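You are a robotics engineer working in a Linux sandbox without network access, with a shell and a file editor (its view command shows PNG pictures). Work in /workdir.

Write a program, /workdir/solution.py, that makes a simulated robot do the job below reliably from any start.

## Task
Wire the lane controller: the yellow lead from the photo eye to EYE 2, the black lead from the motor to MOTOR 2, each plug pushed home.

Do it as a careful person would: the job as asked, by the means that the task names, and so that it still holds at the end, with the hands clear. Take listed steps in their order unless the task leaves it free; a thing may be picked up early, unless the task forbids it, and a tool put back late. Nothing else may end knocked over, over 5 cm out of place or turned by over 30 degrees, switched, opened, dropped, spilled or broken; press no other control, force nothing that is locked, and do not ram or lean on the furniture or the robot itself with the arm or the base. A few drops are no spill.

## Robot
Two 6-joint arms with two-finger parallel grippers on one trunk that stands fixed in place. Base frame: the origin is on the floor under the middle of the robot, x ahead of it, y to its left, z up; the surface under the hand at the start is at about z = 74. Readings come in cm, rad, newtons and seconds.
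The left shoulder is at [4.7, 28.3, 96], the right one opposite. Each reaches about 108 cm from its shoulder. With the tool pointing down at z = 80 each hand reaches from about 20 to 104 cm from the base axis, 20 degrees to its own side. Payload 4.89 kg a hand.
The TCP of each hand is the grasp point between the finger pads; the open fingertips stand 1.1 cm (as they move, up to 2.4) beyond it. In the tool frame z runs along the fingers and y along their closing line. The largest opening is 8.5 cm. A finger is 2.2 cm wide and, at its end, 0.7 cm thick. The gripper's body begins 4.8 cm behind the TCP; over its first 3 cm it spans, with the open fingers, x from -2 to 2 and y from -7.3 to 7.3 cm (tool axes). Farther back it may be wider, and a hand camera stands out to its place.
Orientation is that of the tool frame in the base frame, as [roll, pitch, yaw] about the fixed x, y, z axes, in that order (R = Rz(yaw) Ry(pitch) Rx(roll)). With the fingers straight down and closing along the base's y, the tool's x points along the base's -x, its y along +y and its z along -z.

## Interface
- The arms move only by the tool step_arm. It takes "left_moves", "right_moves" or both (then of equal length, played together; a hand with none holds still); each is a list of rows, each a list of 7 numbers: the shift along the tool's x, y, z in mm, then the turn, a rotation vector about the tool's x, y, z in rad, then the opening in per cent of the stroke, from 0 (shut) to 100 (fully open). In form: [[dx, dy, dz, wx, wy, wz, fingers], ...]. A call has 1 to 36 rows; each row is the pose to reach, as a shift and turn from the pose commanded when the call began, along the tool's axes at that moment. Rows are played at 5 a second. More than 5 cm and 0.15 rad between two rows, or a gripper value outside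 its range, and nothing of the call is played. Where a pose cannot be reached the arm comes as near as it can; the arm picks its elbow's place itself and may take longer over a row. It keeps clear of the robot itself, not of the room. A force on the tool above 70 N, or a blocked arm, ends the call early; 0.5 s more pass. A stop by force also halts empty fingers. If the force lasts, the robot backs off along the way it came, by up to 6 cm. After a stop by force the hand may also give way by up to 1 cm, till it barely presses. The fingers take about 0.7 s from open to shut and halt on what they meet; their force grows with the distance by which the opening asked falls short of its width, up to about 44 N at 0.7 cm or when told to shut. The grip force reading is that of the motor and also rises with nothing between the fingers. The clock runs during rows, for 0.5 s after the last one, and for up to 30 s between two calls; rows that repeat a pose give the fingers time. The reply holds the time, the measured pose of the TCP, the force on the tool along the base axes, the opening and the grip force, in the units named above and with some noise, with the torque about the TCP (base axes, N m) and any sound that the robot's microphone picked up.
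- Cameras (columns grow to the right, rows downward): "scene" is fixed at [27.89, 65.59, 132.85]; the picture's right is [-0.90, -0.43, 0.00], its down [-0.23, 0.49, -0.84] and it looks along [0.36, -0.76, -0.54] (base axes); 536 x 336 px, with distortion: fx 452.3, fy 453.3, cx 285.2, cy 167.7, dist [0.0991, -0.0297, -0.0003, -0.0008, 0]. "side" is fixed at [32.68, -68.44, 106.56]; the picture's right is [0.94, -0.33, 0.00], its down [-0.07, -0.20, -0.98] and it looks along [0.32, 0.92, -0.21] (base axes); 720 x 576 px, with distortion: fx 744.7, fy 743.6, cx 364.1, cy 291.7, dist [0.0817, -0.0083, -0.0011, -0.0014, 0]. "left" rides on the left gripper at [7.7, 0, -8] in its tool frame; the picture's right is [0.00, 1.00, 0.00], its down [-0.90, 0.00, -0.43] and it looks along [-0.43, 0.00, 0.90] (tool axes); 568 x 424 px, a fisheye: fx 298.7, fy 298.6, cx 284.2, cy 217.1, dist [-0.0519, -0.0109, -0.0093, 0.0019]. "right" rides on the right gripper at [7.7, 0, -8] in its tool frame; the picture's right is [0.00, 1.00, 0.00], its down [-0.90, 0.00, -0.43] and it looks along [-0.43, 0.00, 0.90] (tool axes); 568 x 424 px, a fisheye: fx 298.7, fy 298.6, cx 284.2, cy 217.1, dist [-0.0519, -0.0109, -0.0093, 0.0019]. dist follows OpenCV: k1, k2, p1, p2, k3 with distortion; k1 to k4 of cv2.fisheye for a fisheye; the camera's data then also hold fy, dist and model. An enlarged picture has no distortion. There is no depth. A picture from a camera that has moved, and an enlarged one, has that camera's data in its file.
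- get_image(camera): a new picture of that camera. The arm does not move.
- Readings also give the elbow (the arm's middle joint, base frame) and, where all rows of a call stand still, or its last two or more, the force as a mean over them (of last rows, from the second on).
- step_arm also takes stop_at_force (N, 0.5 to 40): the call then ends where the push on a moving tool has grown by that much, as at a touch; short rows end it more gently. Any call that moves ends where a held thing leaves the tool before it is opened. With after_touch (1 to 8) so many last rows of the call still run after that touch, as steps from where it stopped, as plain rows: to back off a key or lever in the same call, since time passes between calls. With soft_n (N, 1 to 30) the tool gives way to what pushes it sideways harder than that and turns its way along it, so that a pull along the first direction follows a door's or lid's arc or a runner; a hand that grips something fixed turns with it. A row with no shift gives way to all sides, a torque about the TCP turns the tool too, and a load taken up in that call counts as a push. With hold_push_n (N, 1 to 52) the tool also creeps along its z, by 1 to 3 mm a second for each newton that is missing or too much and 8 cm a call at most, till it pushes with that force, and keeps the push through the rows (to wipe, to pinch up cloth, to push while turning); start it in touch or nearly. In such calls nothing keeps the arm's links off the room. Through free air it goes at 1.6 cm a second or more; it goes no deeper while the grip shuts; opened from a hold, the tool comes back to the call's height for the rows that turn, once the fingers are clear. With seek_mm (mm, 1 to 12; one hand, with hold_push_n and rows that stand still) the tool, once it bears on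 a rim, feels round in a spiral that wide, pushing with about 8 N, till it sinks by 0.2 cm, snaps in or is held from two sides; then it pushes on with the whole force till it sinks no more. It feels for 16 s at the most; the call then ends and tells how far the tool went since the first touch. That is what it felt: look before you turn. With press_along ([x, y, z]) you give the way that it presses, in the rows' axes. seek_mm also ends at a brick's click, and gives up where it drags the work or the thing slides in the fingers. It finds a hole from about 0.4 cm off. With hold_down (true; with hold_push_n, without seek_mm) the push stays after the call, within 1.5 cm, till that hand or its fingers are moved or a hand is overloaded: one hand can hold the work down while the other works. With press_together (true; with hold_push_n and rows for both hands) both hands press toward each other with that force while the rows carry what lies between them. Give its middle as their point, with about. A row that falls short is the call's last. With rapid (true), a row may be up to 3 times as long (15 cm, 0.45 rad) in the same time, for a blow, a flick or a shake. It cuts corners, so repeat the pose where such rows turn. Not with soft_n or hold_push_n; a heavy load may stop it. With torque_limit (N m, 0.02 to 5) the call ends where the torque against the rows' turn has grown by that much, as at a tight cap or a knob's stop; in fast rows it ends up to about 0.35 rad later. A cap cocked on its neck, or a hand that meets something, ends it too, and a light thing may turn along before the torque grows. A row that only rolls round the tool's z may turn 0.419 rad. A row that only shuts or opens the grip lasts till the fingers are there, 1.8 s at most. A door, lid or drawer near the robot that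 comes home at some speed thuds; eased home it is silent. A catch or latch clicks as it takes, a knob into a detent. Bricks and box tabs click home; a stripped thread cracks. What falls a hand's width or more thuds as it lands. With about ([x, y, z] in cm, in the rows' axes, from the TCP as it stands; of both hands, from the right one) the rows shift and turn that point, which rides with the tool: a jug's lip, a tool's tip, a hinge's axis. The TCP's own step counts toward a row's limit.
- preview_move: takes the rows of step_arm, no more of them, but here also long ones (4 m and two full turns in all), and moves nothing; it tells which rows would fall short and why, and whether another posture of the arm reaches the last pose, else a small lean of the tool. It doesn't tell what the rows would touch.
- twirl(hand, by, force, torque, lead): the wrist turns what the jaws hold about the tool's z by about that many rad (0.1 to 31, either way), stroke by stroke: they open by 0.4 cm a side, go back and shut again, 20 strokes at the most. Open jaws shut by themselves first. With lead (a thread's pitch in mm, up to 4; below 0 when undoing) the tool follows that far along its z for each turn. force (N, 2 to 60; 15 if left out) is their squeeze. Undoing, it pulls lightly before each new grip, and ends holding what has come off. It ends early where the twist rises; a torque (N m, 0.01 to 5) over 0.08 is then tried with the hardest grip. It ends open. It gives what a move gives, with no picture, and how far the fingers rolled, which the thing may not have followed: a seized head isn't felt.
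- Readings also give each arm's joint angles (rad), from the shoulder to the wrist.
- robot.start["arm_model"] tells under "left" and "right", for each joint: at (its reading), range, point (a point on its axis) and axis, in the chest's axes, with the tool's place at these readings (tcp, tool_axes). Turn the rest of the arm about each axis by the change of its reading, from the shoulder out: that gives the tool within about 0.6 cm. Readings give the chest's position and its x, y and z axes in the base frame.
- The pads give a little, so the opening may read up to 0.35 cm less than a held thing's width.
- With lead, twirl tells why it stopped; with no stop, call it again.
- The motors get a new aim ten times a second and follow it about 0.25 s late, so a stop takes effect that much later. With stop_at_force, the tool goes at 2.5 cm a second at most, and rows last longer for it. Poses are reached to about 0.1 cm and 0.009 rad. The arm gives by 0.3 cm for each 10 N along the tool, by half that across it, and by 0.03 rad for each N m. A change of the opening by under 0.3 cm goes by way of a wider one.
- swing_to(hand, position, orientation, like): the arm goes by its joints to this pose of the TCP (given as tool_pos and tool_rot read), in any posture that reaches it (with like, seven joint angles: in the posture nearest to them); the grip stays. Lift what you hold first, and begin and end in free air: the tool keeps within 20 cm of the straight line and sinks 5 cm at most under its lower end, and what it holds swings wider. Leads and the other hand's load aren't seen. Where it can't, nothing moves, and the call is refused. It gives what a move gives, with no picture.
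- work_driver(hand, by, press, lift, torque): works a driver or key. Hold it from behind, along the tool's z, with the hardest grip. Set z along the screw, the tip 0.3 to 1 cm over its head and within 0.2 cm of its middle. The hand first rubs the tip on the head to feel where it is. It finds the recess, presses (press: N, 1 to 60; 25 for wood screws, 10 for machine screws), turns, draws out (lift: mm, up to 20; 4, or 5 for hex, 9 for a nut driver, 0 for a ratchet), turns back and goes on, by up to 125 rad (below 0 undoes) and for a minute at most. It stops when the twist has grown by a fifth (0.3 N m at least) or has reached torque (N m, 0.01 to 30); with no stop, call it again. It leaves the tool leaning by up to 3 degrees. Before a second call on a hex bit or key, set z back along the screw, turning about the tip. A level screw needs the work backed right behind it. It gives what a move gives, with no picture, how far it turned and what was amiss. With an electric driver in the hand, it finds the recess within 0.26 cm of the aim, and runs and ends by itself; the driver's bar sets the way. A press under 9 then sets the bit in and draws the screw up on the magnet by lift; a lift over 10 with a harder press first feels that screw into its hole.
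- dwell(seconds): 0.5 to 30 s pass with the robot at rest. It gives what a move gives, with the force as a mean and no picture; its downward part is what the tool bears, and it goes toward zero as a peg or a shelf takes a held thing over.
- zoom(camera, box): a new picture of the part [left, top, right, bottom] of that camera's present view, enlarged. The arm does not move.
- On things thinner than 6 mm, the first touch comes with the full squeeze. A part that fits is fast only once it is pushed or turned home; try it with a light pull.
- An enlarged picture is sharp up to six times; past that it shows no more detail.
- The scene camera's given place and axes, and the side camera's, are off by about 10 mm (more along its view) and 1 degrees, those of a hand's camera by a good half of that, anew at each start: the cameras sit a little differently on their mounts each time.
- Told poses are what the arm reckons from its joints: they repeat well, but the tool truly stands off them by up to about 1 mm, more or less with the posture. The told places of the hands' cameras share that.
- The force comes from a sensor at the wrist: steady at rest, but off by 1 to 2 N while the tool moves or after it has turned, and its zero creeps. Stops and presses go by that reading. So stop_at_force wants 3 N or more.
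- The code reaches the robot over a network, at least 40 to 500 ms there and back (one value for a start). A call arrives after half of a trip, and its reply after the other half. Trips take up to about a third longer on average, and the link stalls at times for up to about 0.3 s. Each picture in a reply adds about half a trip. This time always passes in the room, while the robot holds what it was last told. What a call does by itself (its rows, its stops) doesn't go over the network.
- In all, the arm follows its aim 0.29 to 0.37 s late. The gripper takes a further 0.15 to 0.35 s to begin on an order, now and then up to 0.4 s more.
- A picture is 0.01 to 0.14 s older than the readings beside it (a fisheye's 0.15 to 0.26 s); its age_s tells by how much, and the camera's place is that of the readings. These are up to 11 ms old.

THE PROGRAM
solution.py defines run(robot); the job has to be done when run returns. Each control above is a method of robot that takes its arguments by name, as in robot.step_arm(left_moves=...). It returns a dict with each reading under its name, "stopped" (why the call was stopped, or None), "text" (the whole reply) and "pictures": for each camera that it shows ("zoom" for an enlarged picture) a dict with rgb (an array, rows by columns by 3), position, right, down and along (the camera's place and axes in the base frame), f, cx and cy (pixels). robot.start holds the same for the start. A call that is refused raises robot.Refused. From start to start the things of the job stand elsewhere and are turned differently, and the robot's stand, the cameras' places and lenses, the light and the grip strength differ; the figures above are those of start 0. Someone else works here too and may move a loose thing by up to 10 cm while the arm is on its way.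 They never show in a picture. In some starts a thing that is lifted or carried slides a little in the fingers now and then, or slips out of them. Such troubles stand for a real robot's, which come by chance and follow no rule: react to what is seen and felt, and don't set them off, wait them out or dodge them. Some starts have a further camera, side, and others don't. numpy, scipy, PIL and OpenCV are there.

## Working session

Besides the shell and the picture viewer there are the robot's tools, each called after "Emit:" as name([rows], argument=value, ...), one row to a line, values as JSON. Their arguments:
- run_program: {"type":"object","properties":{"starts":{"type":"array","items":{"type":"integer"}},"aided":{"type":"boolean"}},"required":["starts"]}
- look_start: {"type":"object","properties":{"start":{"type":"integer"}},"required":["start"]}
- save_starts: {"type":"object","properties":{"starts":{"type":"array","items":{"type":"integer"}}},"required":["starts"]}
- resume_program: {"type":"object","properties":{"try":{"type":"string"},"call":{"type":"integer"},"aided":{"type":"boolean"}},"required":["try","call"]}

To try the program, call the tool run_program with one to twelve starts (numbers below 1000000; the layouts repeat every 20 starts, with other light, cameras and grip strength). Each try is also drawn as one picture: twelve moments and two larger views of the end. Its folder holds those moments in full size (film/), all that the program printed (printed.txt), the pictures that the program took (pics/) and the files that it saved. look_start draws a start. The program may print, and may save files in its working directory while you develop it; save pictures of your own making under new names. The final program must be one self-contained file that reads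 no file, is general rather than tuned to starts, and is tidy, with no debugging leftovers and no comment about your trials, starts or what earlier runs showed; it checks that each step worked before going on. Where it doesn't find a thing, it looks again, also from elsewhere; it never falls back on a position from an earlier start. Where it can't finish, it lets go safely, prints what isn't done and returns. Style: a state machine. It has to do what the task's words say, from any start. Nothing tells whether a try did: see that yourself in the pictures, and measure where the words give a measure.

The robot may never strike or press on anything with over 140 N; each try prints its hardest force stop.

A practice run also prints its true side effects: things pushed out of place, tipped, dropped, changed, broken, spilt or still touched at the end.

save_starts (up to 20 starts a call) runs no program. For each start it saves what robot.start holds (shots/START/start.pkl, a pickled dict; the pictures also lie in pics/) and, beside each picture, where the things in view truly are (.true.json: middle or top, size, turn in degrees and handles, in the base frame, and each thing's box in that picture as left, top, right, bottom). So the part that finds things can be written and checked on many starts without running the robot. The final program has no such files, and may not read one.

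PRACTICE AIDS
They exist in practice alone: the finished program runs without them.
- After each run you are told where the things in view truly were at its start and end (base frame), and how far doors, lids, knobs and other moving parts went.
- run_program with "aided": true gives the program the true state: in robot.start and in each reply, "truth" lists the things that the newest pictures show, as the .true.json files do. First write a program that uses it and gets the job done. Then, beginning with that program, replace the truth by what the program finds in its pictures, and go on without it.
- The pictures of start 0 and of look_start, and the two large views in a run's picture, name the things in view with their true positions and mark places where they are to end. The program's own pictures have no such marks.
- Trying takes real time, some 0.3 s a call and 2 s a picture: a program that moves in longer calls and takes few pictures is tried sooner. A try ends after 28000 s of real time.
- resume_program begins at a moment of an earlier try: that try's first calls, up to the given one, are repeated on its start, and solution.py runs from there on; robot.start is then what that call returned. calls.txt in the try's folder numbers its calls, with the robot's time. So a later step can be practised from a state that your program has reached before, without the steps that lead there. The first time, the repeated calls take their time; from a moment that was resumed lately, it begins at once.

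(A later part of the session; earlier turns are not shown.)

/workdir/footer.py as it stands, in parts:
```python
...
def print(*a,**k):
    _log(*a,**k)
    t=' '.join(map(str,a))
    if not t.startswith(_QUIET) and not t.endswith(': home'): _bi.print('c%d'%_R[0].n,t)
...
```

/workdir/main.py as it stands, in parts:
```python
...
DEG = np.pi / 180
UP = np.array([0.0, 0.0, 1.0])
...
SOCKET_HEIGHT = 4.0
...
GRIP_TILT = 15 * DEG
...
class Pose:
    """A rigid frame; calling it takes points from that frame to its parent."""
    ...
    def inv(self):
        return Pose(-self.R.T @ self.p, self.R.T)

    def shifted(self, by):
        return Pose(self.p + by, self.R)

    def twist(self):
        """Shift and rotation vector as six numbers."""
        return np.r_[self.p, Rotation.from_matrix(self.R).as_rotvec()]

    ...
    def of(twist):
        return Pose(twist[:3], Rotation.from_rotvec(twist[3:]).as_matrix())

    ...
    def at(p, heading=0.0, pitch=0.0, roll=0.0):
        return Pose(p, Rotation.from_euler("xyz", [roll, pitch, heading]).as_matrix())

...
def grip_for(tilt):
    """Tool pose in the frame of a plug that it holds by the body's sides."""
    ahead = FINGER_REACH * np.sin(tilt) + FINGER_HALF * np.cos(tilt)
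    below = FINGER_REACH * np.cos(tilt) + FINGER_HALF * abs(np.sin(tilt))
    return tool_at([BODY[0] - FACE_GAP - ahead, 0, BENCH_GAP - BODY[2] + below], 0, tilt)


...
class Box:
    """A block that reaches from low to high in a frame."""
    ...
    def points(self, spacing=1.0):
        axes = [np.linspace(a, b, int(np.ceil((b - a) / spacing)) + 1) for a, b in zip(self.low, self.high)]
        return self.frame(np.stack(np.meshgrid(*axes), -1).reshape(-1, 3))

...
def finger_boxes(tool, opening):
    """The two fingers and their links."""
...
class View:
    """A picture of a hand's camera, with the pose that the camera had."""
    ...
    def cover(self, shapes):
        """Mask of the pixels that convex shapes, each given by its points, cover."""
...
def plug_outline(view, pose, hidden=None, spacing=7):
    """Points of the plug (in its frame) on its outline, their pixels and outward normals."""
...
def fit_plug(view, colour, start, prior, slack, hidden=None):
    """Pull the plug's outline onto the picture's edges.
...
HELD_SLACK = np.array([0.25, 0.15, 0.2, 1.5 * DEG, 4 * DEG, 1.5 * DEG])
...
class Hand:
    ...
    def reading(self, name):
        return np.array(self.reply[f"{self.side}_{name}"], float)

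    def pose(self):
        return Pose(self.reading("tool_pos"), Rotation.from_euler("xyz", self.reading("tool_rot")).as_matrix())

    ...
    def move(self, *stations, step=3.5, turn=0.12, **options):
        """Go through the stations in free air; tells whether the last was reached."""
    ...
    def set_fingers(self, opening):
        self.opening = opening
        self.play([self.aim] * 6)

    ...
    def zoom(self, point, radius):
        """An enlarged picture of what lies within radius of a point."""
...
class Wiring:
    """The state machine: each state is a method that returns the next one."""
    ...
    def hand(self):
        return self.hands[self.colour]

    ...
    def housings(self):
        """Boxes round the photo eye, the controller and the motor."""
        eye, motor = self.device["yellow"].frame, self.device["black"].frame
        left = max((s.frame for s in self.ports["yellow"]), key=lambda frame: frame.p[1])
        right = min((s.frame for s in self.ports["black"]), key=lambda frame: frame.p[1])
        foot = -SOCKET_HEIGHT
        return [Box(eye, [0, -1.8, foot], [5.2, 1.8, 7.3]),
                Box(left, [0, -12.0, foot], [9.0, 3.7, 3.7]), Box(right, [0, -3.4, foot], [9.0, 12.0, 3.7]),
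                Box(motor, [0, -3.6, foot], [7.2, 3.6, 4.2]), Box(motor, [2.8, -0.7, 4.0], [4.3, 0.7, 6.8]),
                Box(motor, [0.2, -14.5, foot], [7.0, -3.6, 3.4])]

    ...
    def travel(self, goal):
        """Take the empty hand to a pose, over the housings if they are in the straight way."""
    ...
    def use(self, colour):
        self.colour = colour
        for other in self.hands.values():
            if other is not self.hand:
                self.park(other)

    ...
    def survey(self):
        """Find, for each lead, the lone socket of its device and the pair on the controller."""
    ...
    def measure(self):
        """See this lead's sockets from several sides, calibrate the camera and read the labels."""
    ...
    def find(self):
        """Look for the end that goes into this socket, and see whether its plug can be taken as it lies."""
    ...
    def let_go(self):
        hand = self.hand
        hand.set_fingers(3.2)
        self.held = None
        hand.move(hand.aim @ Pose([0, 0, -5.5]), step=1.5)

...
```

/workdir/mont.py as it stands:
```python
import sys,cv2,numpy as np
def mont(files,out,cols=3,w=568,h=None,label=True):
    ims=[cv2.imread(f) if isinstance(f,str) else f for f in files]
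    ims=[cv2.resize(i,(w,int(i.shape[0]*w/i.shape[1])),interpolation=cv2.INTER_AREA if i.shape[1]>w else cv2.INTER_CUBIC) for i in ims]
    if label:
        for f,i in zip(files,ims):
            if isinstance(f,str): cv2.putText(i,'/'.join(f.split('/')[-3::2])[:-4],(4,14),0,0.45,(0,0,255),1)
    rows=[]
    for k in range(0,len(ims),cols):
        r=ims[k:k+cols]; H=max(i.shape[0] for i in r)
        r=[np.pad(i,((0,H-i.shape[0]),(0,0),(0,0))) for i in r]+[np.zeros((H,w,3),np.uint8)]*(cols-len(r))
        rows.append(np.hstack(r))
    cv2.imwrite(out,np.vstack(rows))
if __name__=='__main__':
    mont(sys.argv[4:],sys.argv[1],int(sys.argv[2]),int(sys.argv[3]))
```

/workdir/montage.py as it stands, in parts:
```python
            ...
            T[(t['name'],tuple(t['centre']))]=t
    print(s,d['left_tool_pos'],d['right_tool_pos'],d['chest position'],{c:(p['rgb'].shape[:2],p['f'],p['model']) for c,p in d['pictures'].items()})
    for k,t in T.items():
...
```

```bash
cd /workdir && grep -v "digit" runs/009_start11/log.txt | cut -c1-230 | sed -n '10,28p'; python3 mont.py view/a.png 3 560 runs/009_start11/dbg_0{05,06,07,09,12,13}.jpg
```

```text
   #4 trace 35.5 cm [60.2 20.2 74.1] -> [69.9  7.2 74.1] (0.12s)
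yellow plug for the photo eye at [62.36 21.53 74.65], heading 34 deg
[grasp] call 27 t 29
   #5 fit_plug [62.33 21.49 74.67] rpy [-0.1  0.1 34.5] sup 1.00 | true [62.4, 21.4, 74.8] yaw 35.0 tilt 90 ft [74.0, 75.6] err [-0.03  0.12 -0.13] (0.0s)
[carry] call 31 t 38
[align] call 32 t 42
   #6 locate_held [68.25 24.28 77.95] rpy [-0.5 -4.1 -2.2] sup 0.53 d [-0.47  0.09  0.06] [-0.5 -4.1 -2.3] | true [68.7, 24.2, 77.7] yaw 0.0 tilt 102 ft [76.4, 79.1] err [-0.4   0.08  0.25] (0.8s)
[insert] call 33 t 42
[push] call 34 t 46
   call 35 left [76.17, 23.94, 79.89] F [-4.2 -2.1  1.4] w 1.8 None []
   call 36 left [76.46, 23.94, 79.91] F [-7.7 -0.9  2.3] w 1.8 None []
   call 37 left [76.57, 23.95, 79.92] F [-11.2  -0.3   2.5] w 1.8 None []
   call 38 left [76.88, 23.94, 79.97] F [-15.1  -0.1   5.3] w 1.8 None []
   call 39 left [77.08, 23.96, 80.0] F [-20.6   0.5   6.1] w 1.8 None ['heard: snap']
   call 40 left [77.19, 23.98, 80.01] F [-21.3   1.    6.5] w 1.8 None []
   call 41 left [77.33, 23.95, 80.05] F [-21.5   1.4   6.5] w 1.8 None []
   call 42 left [77.42, 23.96, 80.05] F [-21.5   1.    6.1] w 1.8 None []
   call 43 left [77.47, 23.96, 80.05] F [-24.4   1.3   8. ] w 1.8 None []
   call 44 left [77.51, 23.96, 80.03] F [-28.5   0.3   8.6] w 1.8 None []
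```

View /workdir/view/a.png

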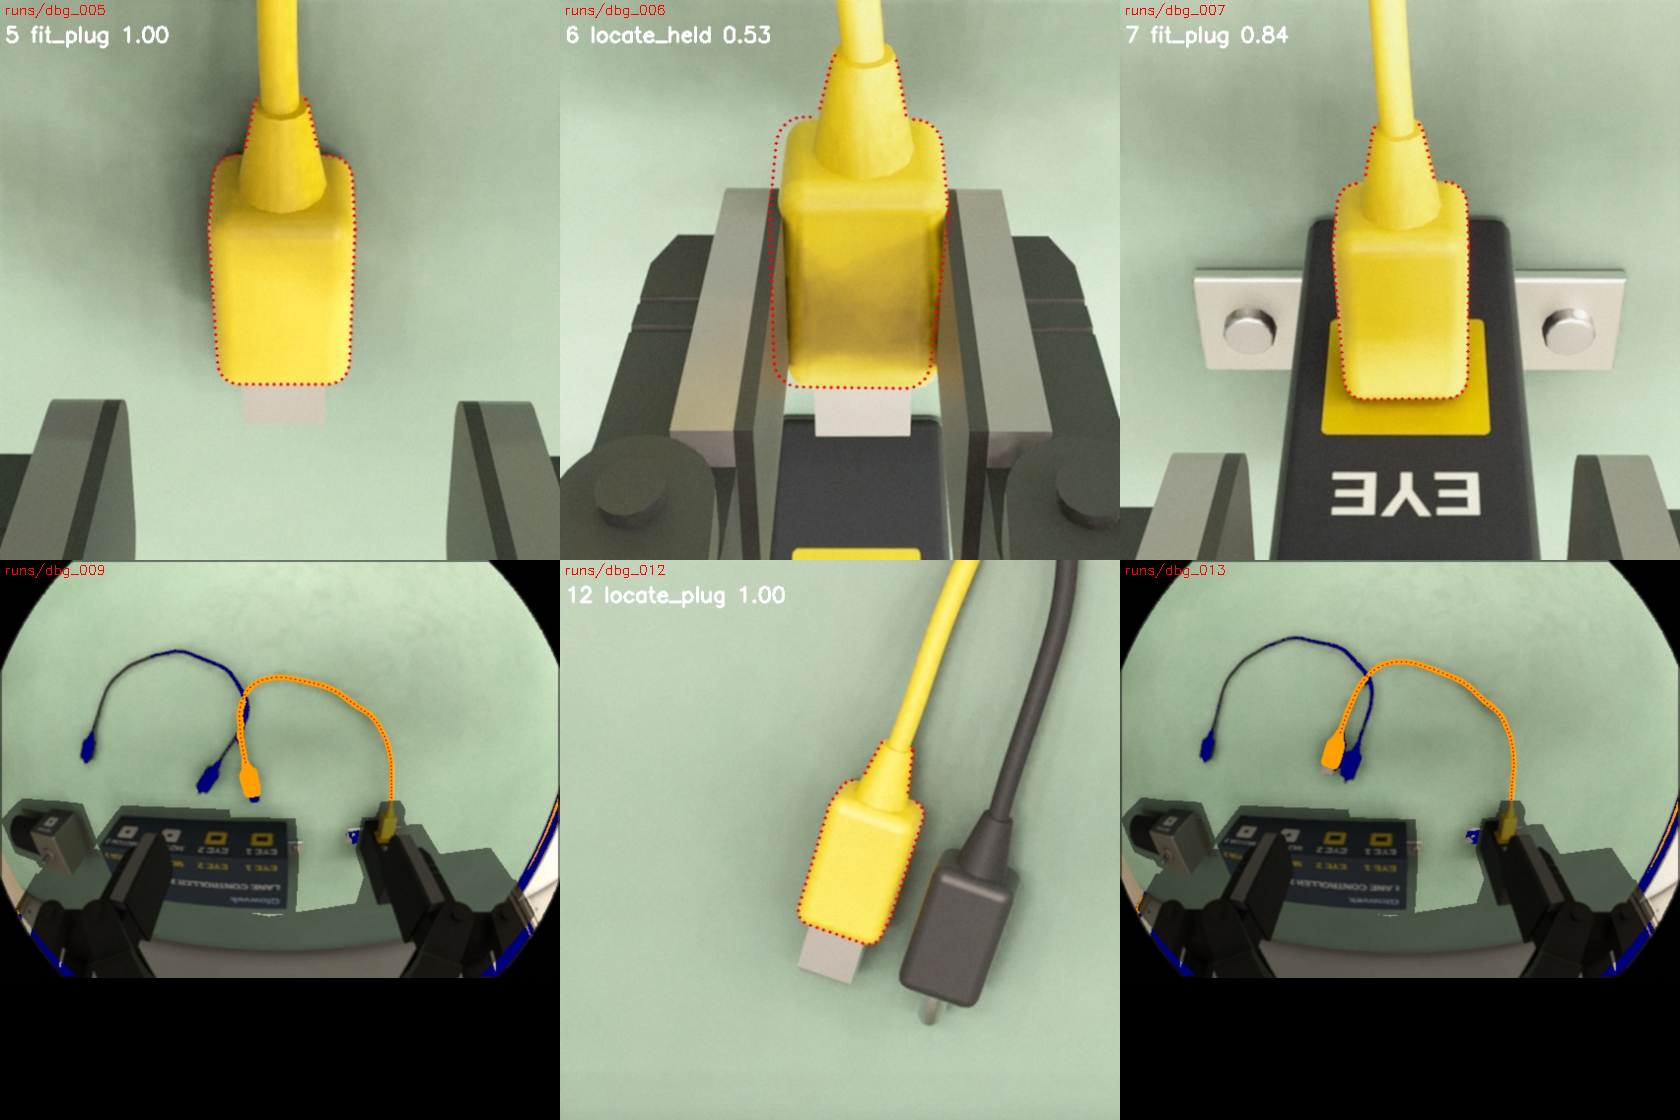

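```bash
cd /workdir && python3 - <<'E'
s=open('main.py').read()
a=s.index('        left = max((s.frame for s in self.ports["yellow"])'); b=s.index('                Box(motor, [0, -3.6, foot]')
s=s[:a]+'''        face = self.ports[self.colour][0].frame
        across = [face.inv()(port.frame.p)[1] for pair in self.ports.values() for port in pair]
        foot = -SOCKET_HEIGHT
        return [Box(eye, [0, -1.8, foot], [5.2, 1.8, 7.3]),
                Box(face, [0, min(across) - 3.4, foot], [9.0, max(across) + 3.7, 3.7]),
'''+s[b:]
open('main.py','w').write(s)
E
cat > exp_held.py <<'E'

import pickle
def run(robot):
    w=Wiring(robot); w.survey(); data=[]
    rng=np.random.default_rng(int(robot.start['left_tool_pos'][0]*100))
    for colour in ('yellow','black'):
        w.use(colour); w.measure(); w.socket=w.targets[colour][0]; w.bench=w.socket.frame.p[2]-SOCKET_HEIGHT
        w.rounds={}; w.find(); hand=w.hand
        for k in range(6):
            tool=Pose.at(w.plug.p,w.plug.heading)@grip_for(GRIP_TILT); hand.opening=3.2
            w.travel(tool@Pose([0,0,-4.5]))
            v0=hand.zoom(w.plug.p,3.6)
            plug,sup=fit_plug(v0,colour,w.plug,w.plug,np.array([0.3,0.3,0.15,3*DEG,3*DEG,5*DEG])); w.plug=plug
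            plug=Pose.at(np.r_[plug.p[:2],w.bench+0.8],plug.heading)
            if k==0: tool=plug@grip_for(GRIP_TILT)
            else: tool=(plug@grip_for(GRIP_TILT+[0,-12,10,-22,-6,0][k]*DEG)).shifted(plug.R@[rng.uniform(-.4,.4),0,rng.uniform(0.1,.6)])
            hand.move(tool@Pose([0,0,-2.5]),tool,stop_at_force=6); hand.set_fingers(0)
            nominal=grip_for(GRIP_TILT).inv()
            rec=dict(colour=colour,k=k,held=(hand.pose().inv()@plug).twist(),width=float(hand.reading('width')))
            for name,dz in (('low',0),('high',3.2)):
                if dz: hand.move(tool.shifted(UP*dz))
                v=hand.zoom((hand.pose()@nominal)([-0.4,0,0]),2.9)
                rec[name]=(v.picture,v.pose.twist(),hand.pose().twist(),hand.reply.get('truth'))
            data.append(rec)
            hand.move(tool); w.let_go()
    pickle.dump(data,open('held.pkl','wb'))
E
cat main.py exp_held.py > solution.py
```

```text
(no output)
```

Emit:
run_program(starts=[3,16,10,5], aided=true)

```text
start 3: the program ran to its end; ended at 263 s after 169 calls; force stops 0; side effects: none; picture: runs/010_start3/film.png
truly, at the start (base frame, cm): yellow lead middle [55.7, 14.9, 74.3]; yellow plug middle [65.6, 23.0, 74.8], turned -90.0 degrees; yellow plug middle [65.7, 7.0, 74.8], turned -90.0 degrees; black lead middle [63.4, -11.5, 74.3]; black plug middle [75.0, -18.1, 74.8], turned -77.0 degrees; black plug middle [71.0, -0.5, 74.8], turned -77.0 degrees
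truly, at the end (base frame, cm): yellow lead middle [55.9, 15.0, 74.3]; yellow plug middle [66.0, 22.8, 74.8], turned -91.0 degrees; yellow plug middle [65.7, 7.0, 74.8], turned -90.0 degrees; black lead middle [63.4, -11.6, 74.3]; black plug middle [74.8, -17.0, 74.8], turned -68.0 degrees; black plug middle [71.0, -0.5, 74.8], turned -77.0 degrees
socket of the photo eye at [84.1  34.   78.04], heading 0.0 deg
socket of EYE 2 at [84.11 13.49 78.02], heading -0.0 deg
yellow plug for the photo eye at [65.62 22.93 74.94], heading 1 deg
socket of the motor at [ 84.09 -14.95  77.91], heading 0.1 deg
socket of MOTOR 2 at [84.06  1.25 77.92], heading 0.0 deg
black plug for the motor at [ 75.28 -17.99  74.67], heading 13 deg

start 16: the program ran to its end; ended at 281 s after 169 calls; force stops 0; side effects: none; picture: runs/010_start16/film.png
truly, at the start (base frame, cm): yellow lead middle [59.8, 16.6, 74.3]; yellow plug middle [70.7, 23.3, 74.8], turned -97.0 degrees; yellow plug middle [68.7, 7.4, 74.8], turned -97.0 degrees; black lead middle [52.1, -10.2, 74.3]; black plug middle [61.6, -19.6, 74.8], turned -92.0 degrees; black plug middle [62.3, -1.6, 74.8], turned -92.0 degrees
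truly, at the end (base frame, cm): yellow lead middle [59.8, 16.4, 74.3]; yellow plug middle [70.6, 22.5, 74.8], turned -99.0 degrees; yellow plug middle [68.7, 7.4, 74.8], turned -97.0 degrees; black lead middle [52.2, -10.6, 74.3]; black plug middle [61.7, -20.4, 74.8], turned -93.0 degrees; black plug middle [62.3, -1.6, 74.8], turned -92.0 degrees
socket of the photo eye at [78.89 23.9  78.19], heading 0.2 deg
socket of EYE 2 at [78.92  3.41 78.18], heading 0.1 deg
yellow plug for the photo eye at [70.55 23.19 74.97], heading -7 deg
socket of the motor at [ 79.06 -25.06  77.78], heading 0.1 deg
socket of MOTOR 2 at [78.95 -8.86 77.83], heading 0.1 deg
black plug for the motor at [ 61.74 -19.66  74.55], heading -2 deg

start 10: the program ran to its end; ended at 254 s after 184 calls; force stops 0; side effects: none; picture: runs/010_start10/film.png
truly, at the start (base frame, cm): yellow lead middle [49.8, 14.4, 74.3]; yellow plug middle [57.6, 24.5, 74.8], turned -77.0 degrees; yellow plug middle [61.3, 8.9, 74.8], turned -77.0 degrees; black lead middle [55.4, -11.5, 74.3]; black plug middle [67.1, -18.0, 74.8], turned -77.0 degrees; black plug middle [63.1, -0.5, 74.8], turned -77.0 degrees
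truly, at the end (base frame, cm): yellow lead middle [49.8, 14.4, 74.3]; yellow plug middle [57.6, 24.5, 74.8], turned -76.0 degrees; yellow plug middle [61.3, 8.9, 74.8], turned -77.0 degrees; black lead middle [55.3, -11.3, 74.3]; black plug middle [66.9, -17.2, 74.8], turned -75.0 degrees; black plug middle [63.1, -0.5, 74.8], turned -77.0 degrees
socket of the photo eye at [74.14 28.99 78.09], heading 0.0 deg
socket of EYE 2 at [74.1   8.5  78.11], heading -0.0 deg
yellow plug for the photo eye at [57.69 24.48 74.85], heading 13 deg
socket of the motor at [ 74.05 -19.91  77.77], heading -0.1 deg
socket of MOTOR 2 at [74.05 -3.69 77.76], heading -0.0 deg
black plug for the motor at [ 67.25 -17.95  74.54], heading 13 deg

start 5: the program ran to its end; ended at 240 s after 169 calls; force stops 0; side effects: none; picture: runs/010_start5/film.png
truly, at the start (base frame, cm): yellow lead middle [58.8, 9.3, 74.3]; yellow plug middle [68.0, 18.1, 74.8], turned -85.0 degrees; yellow plug middle [69.4, 2.2, 74.8], turned -85.0 degrees; black lead middle [62.6, -18.2, 74.3]; black plug middle [73.7, -25.7, 74.8], turned -82.0 degrees; black plug middle [71.2, -7.9, 74.8], turned -82.0 degrees
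truly, at the end (base frame, cm): yellow lead middle [58.8, 9.3, 74.3]; yellow plug middle [68.1, 18.0, 74.8], turned -86.0 degrees; yellow plug middle [69.4, 2.2, 74.8], turned -85.0 degrees; black lead middle [62.7, -18.2, 74.3]; black plug middle [73.8, -25.3, 74.8], turned -81.0 degrees; black plug middle [71.2, -7.9, 74.8], turned -82.0 degrees
socket of the photo eye at [79.03 19.05 78.03], heading 0.1 deg
socket of EYE 2 at [79.03 -1.47 78.03], heading 0.0 deg
yellow plug for the photo eye at [67.96 18.19 74.82], heading 5 deg
socket of the motor at [ 79.1  -29.85  77.99], heading 0.0 deg
socket of MOTOR 2 at [ 79.08 -13.66  78.01], heading 0.0 deg
black plug for the motor at [ 73.91 -25.56  74.75], heading 8 deg
```

```bash
cd /workdir && cat > ev_held.py <<'E'
import pickle,sys,time,numpy as np,cv2
from main import *
import main
np.set_printoptions(suppress=True,linewidth=200,precision=2)
def pads(view,tool,colour): return view.cover([box.points(3.0) for box in finger_boxes(tool, 1.7)[:4]]) if colour=='black' else None
def draw(view,pose,hid,tag):
    im=view.picture['rgb'][...,::-1].copy(); im=(255*(im/255.)**0.7).astype(np.uint8)
    _,px,_n=plug_outline(view,pose,hid)
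    for u,v in px: cv2.circle(im,(int(round(u*8)),int(round(v*8))),8,(0,0,255),-1,cv2.LINE_AA,3)
    cv2.putText(im,tag,(5,42),0,0.9,(255,255,255),2); return cv2.resize(im,(400,400),interpolation=cv2.INTER_AREA)
def load(s): return pickle.load(open(f'runs/010_start{s}/held.pkl','rb'))
if __name__=='__main__':
  ims=[]
  for s in (3,16,10,5):
    for rec in load(s):
        c=rec['colour']; true=Pose.of(rec['held']); true=Pose(true.p*[1,0,1],true.R)
        out=f'{s} {c[0]} k{rec["k"]} w{rec["width"]:.2f}'
        for name in('low','high'):
            pic,vp,tp,truth=rec[name]; view=View(pic,Pose.of(vp)); tool=Pose.of(tp); hid=pads(view,tool,c)
            p,sup=fit_plug(view,c,tool@true,tool@true,HELD_SLACK,hid)
            d=((tool@true).inv()@p).twist()
            t=min([t for t in truth if 'plug' in t['name']],key=lambda t:np.linalg.norm(np.array(t['centre'])-p.p))
            out+=f' | {name} sup {sup:.2f} d {d[:3]} {np.degrees(d[3:]).round(1)} tz {t["centre"][2]} tilt {t["tilt"]}'
            if s in(16,10) and rec['k'] in(0,3): ims.append(draw(view,p,hid,f'{s} {name} {sup:.2f}'))
        print(out)
  cv2.imwrite('view/a.png',np.vstack([np.hstack(ims[i:i+4]) for i in range(0,16,4)]))
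E
python3 ev_held.py
```

```text
3 y k0 w1.80 | low sup 0.74 d [ 0.13  0.01 -0.04] [-0.3 -0.5  0. ] tz 74.8 tilt 90 | high sup 0.74 d [ 0.13 -0.   -0.07] [-0.3 -0.7 -0. ] tz 77.9 tilt 90
3 y k1 w1.80 | low sup 0.73 d [ 0.06  0.02 -0.09] [-0.3 -1.3  0. ] tz 74.8 tilt 90 | high sup 0.71 d [ 0.07  0.01 -0.11] [ 0.3 -1.2  0.2] tz 78.0 tilt 90
3 y k2 w1.80 | low sup 0.74 d [-0.    0.02 -0.01] [-0.1 -0.3 -0. ] tz 74.8 tilt 90 | high sup 0.74 d [ 0.05 -0.   -0.04] [-0.  -0.5 -0.1] tz 78.0 tilt 90
3 y k3 w1.80 | low sup 0.75 d [-0.08 -0.01 -0.06] [-0.  -0.   0.3] tz 74.8 tilt 90 | high sup 0.75 d [-0.08 -0.01 -0.05] [-0.  -0.2  0.3] tz 78.0 tilt 90
3 y k4 w1.80 | low sup 0.69 d [-0.1   0.01 -0.05] [-0.  -0.1  0.1] tz 74.8 tilt 90 | high sup 0.06 d [-0.09  0.04 -0.08] [-0.2 -1.4  0.6] tz 74.8 tilt 90
3 y k5 w1.80 | low sup 0.78 d [ 0.06  0.02 -0.11] [-0.1 -1.4  0.2] tz 74.8 tilt 90 | high sup 0.78 d [ 0.09 -0.   -0.12] [-0.1 -1.4  0.2] tz 78.0 tilt 90
3 b k0 w1.80 | low sup 0.90 d [ 0.02 -0.04 -0.14] [-0.2 -2.6  0.1] tz 74.8 tilt 91 | high sup 1.00 d [-0.09 -0.01 -0.08] [-0.1 -1.1  0.1] tz 78.0 tilt 91
3 b k1 w1.80 | low sup 0.50 d [-0.22  0.02  0.15] [-0.1 -5.7  0.6] tz 74.8 tilt 90 | high sup 1.00 d [-0.16  0.03 -0.12] [ 0.4 -0.9  0.3] tz 78.0 tilt 90
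3 b k2 w1.80 | low sup 0.98 d [ 0.    0.03 -0.13] [ 0.8 -0.9 -0.1] tz 74.8 tilt 89 | high sup 1.00 d [-0.15  0.03 -0.05] [ 0.5  0.5 -0.3] tz 78.0 tilt 89
3 b k3 w1.80 | low sup 0.88 d [-0.22  0.   -0.11] [ 0.4 -3.1 -0. ] tz 74.8 tilt 90 | high sup 1.00 d [-0.24 -0.   -0.09] [ 0.2 -1.6  0.1] tz 78.0 tilt 90
3 b k4 w1.80 | low sup 1.00 d [-0.01 -0.05 -0.18] [ 0.  -1.5  1.1] tz 74.8 tilt 90 | high sup 1.00 d [-0.12  0.02 -0.08] [-0.  -0.3  1. ] tz 78.0 tilt 90
3 b k5 w1.80 | low sup 0.94 d [ 0.02 -0.02 -0.2 ] [ 0.3 -2.4  0.8] tz 74.8 tilt 90 | high sup 1.00 d [-0.13 -0.03 -0.08] [ 0.2 -0.7  0.6] tz 78.0 tilt 90
16 y k0 w1.80 | low sup 0.71 d [ 0.05 -0.13  0.02] [-0.5  0.5  0.3] tz 74.8 tilt 90 | high sup 0.71 d [ 0.02 -0.11 -0.  ] [-0.5  0.4  0.2] tz 78.0 tilt 90
16 y k1 w1.80 | low sup 0.74 d [ 0.02 -0.12 -0.06] [-0.2  0.2 -0.2] tz 74.8 tilt 90 | high sup 0.74 d [ 0.04 -0.11 -0.05] [-0.2  0.1 -0.1] tz 78.0 tilt 90
16 y k2 w1.80 | low sup 0.85 d [ 0.04 -0.09 -0.03] [ 0.2  0.2 -0.5] tz 74.8 tilt 90 | high sup 0.85 d [ 0.07 -0.12  0.01] [ 0.2  0.1 -0.5] tz 78.0 tilt 90
16 y k3 w1.80 | low sup 0.68 d [ 0.   -0.11 -0.09] [-0.3 -0.7  0.7] tz 74.8 tilt 90 | high sup 0.68 d [ 0.   -0.1  -0.09] [-0.1 -0.5  0.5] tz 78.0 tilt 90
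16 y k4 w1.80 | low sup 0.73 d [ 0.07 -0.11 -0.02] [-0.  -0.3 -0.1] tz 74.8 tilt 90 | high sup 0.74 d [ 0.04 -0.1  -0.09] [ 0.  -0.4 -0.1] tz 78.1 tilt 90
16 y k5 w1.80 | low sup 0.78 d [ 0.05 -0.09 -0.03] [-0.1  0.3  0.3] tz 74.8 tilt 90 | high sup 0.78 d [ 0.05 -0.11 -0.02] [-0.1  0.2  0.3] tz 78.0 tilt 90
16 b k0 w1.80 | low sup 0.74 d [-0.02 -0.15 -0.06] [ 0.6 -0.8 -0.3] tz 74.8 tilt 90 | high sup 0.97 d [-0.02 -0.16 -0.07] [ 0.8 -1.  -0.1] tz 77.9 tilt 90
16 b k1 w1.80 | low sup 0.82 d [-0.09 -0.15 -0.11] [-0.1 -2.  -0.4] tz 74.8 tilt 89 | high sup 0.84 d [-0.11 -0.15 -0.05] [-0.4 -0.9 -0. ] tz 78.0 tilt 89
16 b k2 w1.80 | low sup 0.83 d [ 0.05 -0.15 -0.1 ] [ 0.3 -1.4 -0.4] tz 74.8 tilt 90 | high sup 0.86 d [-0.06 -0.11 -0.03] [ 0.5 -0.8 -0.5] tz 78.0 tilt 90
16 b k3 w1.80 | low sup 0.73 d [-0.23 -0.17 -0.07] [ 0.7 -1.2 -0.6] tz 74.8 tilt 90 | high sup 0.58 d [-0.22 -0.12 -0.03] [ 0.2 -0.8  0.1] tz 78.0 tilt 90
16 b k4 w1.80 | low sup 0.80 d [-0.04 -0.15 -0.14] [ 0.3 -2.4 -0.4] tz 74.8 tilt 90 | high sup 0.80 d [-0.14 -0.14 -0.08] [ 0.1 -1.1 -0.5] tz 77.9 tilt 90
16 b k5 w1.80 | low sup 0.84 d [ 0.02 -0.14 -0.12] [ 0.3 -1.5 -0.2] tz 74.8 tilt 90 | high sup 0.85 d [-0.08 -0.16 -0.05] [ 0.4 -0.6 -0.4] tz 78.0 tilt 90
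10 y k0 w1.81 | low sup 0.74 d [-0.04 -0.01 -0.01] [ 0.   0.1 -0. ] tz 74.8 tilt 90 | high sup 0.74 d [-0.    0.01 -0.02] [ 0. -0. -0.] tz 78.0 tilt 90
10 y k1 w1.81 | low sup 0.71 d [-0.04  0.05  0.  ] [ 0.2  0.1 -0. ] tz 74.8 tilt 90 | high sup 0.73 d [-0.02 -0.   -0.04] [ 0.2 -0.2 -0.1] tz 78.0 tilt 90
10 y k2 w1.81 | low sup 0.76 d [ 0.01  0.02 -0.02] [-0.5  0.  -0.1] tz 74.8 tilt 90 | high sup 0.75 d [ 0.01  0.   -0.02] [-0.4 -0.2 -0.1] tz 77.9 tilt 90
10 y k3 w1.81 | low sup 0.68 d [-0.05 -0.   -0.01] [-0.2 -0.2 -0.2] tz 74.8 tilt 90 | high sup 0.68 d [-0.06  0.01  0.01] [-0.1 -0.4 -0.1] tz 78.0 tilt 90
10 y k4 w1.81 | low sup 0.73 d [-0.01  0.02  0.01] [-0.  -0.1 -0. ] tz 74.8 tilt 90 | high sup 0.72 d [-0.01  0.01  0.01] [-0.1 -0.3 -0. ] tz 78.0 tilt 90
10 y k5 w1.81 | low sup 0.79 d [-0.04  0.01  0.01] [ 0.1 -0.2  0.6] tz 74.8 tilt 90 | high sup 0.80 d [-0.01  0.03 -0.03] [ 0.1 -0.5  0.6] tz 78.0 tilt 90
10 b k0 w1.81 | low sup 0.93 d [-0.01  0.08 -0.1 ] [-0.2 -1.5  0. ] tz 74.8 tilt 90 | high sup 1.00 d [-0.09  0.09 -0.01] [-0.  -0.6  0.1] tz 78.0 tilt 90
10 b k1 w1.81 | low sup 0.92 d [-0.11  0.1  -0.07] [-0.2 -2.4 -0.4] tz 74.8 tilt 90 | high sup 1.00 d [-0.17  0.06 -0.01] [-0.  -1.1 -0.4] tz 78.0 tilt 90
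10 b k2 w1.81 | low sup 0.98 d [ 0.02  0.1  -0.09] [ 0.1 -1.3 -0.1] tz 74.8 tilt 90 | high sup 1.00 d [-0.08  0.08 -0.04] [ 0.3 -0.4 -0.2] tz 78.0 tilt 90
10 b k3 w1.81 | low sup 0.95 d [-0.18  0.09 -0.09] [ 0.3 -2.   0.3] tz 74.8 tilt 90 | high sup 1.00 d [-0.21  0.09 -0.  ] [-0.1 -1.9  0.4] tz 78.0 tilt 90
10 b k4 w1.81 | low sup 0.97 d [-0.05  0.07 -0.08] [ 0.6 -2.1  0.1] tz 74.8 tilt 90 | high sup 1.00 d [-0.15  0.08  0.01] [ 0.4 -0.7  0.2] tz 78.0 tilt 90
10 b k5 w1.81 | low sup 0.93 d [-0.03  0.09 -0.11] [ 0.  -1.9  0.3] tz 74.8 tilt 90 | high sup 1.00 d [-0.16  0.08 -0.05] [-0.1 -0.4  0.3] tz 78.0 tilt 90
5 y k0 w1.80 | low sup 0.67 d [-0.07  0.03  0.02] [-0.1 -0.3  0.1] tz 74.8 tilt 90 | high sup 0.70 d [ 0.02  0.02 -0.03] [-0.2 -0.5  0.1] tz 78.0 tilt 90
5 y k1 w1.80 | low sup 0.60 d [-0.02  0.02  0.01] [ 0.3 -0.3  0.2] tz 74.8 tilt 90 | high sup 0.60 d [-0.01  0.01  0.01] [ 0.4 -0.5  0.2] tz 78.0 tilt 90
5 y k2 w1.80 | low sup 0.74 d [ 0.06  0.02 -0.03] [-0.1 -0.3  0.2] tz 74.8 tilt 90 | high sup 0.74 d [ 0.1   0.06 -0.05] [-0.1 -0.5  0.1] tz 78.0 tilt 90
5 y k3 w1.80 | low sup 0.61 d [-0.06  0.03  0.06] [-0.2 -0.2 -0.1] tz 74.8 tilt 90 | high sup 0.58 d [-0.06 -0.   -0.31] [-0.1 -1.2 -2. ] tz 77.6 tilt 101
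5 y k4 w1.80 | low sup 0.59 d [-0.02  0.02 -0.  ] [-0.5 -0.4 -0. ] tz 74.8 tilt 90 | high sup 0.59 d [ 0.02 -0.02  0.02] [-0.5 -0.7 -0. ] tz 78.0 tilt 90
5 y k5 w1.80 | low sup 0.70 d [-0.03  0.03  0.  ] [-0.3 -0.3  0. ] tz 74.8 tilt 90 | high sup 0.73 d [ 0.02  0.05 -0.  ] [-0.5 -0.4  0. ] tz 78.0 tilt 90
5 b k0 w1.80 | low sup 0.95 d [-0.01  0.13 -0.1 ] [-0.1 -1.5 -0.1] tz 74.8 tilt 90 | high sup 0.98 d [-0.1   0.11 -0.01] [ 0.1 -0.2 -0.1] tz 78.0 tilt 90
5 b k1 w1.80 | low sup 0.99 d [-0.05  0.12 -0.1 ] [ 0.2 -1.4  0.5] tz 74.8 tilt 89 | high sup 0.99 d [-0.1   0.1  -0.01] [-0.2  0.   0.3] tz 78.0 tilt 89
5 b k2 w1.80 | low sup 0.95 d [ 0.02  0.09 -0.09] [-0.1 -1.   0.2] tz 74.8 tilt 90 | high sup 1.00 d [-0.08  0.08 -0.02] [-0.2 -0.1  0.2] tz 78.0 tilt 90
5 b k3 w1.80 | low sup 0.89 d [-0.12  0.12 -0.07] [-0.2 -2.2 -0.7] tz 74.8 tilt 90 | high sup 1.00 d [-0.1   0.1  -0.06] [ 0.2 -1.2 -0.7] tz 78.0 tilt 90
5 b k4 w1.80 | low sup 0.97 d [-0.02  0.09 -0.12] [-0.1 -1.6  0.1] tz 74.8 tilt 90 | high sup 1.00 d [-0.1   0.1  -0.02] [-0.  -0.7  0.1] tz 77.9 tilt 90
5 b k5 w1.80 | low sup 0.95 d [-0.01  0.12 -0.12] [-0.  -1.6  0.4] tz 74.8 tilt 90 | high sup 1.00 d [-0.08  0.09  0.01] [ 0.  -0.4  0.4] tz 78.0 tilt 90
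```

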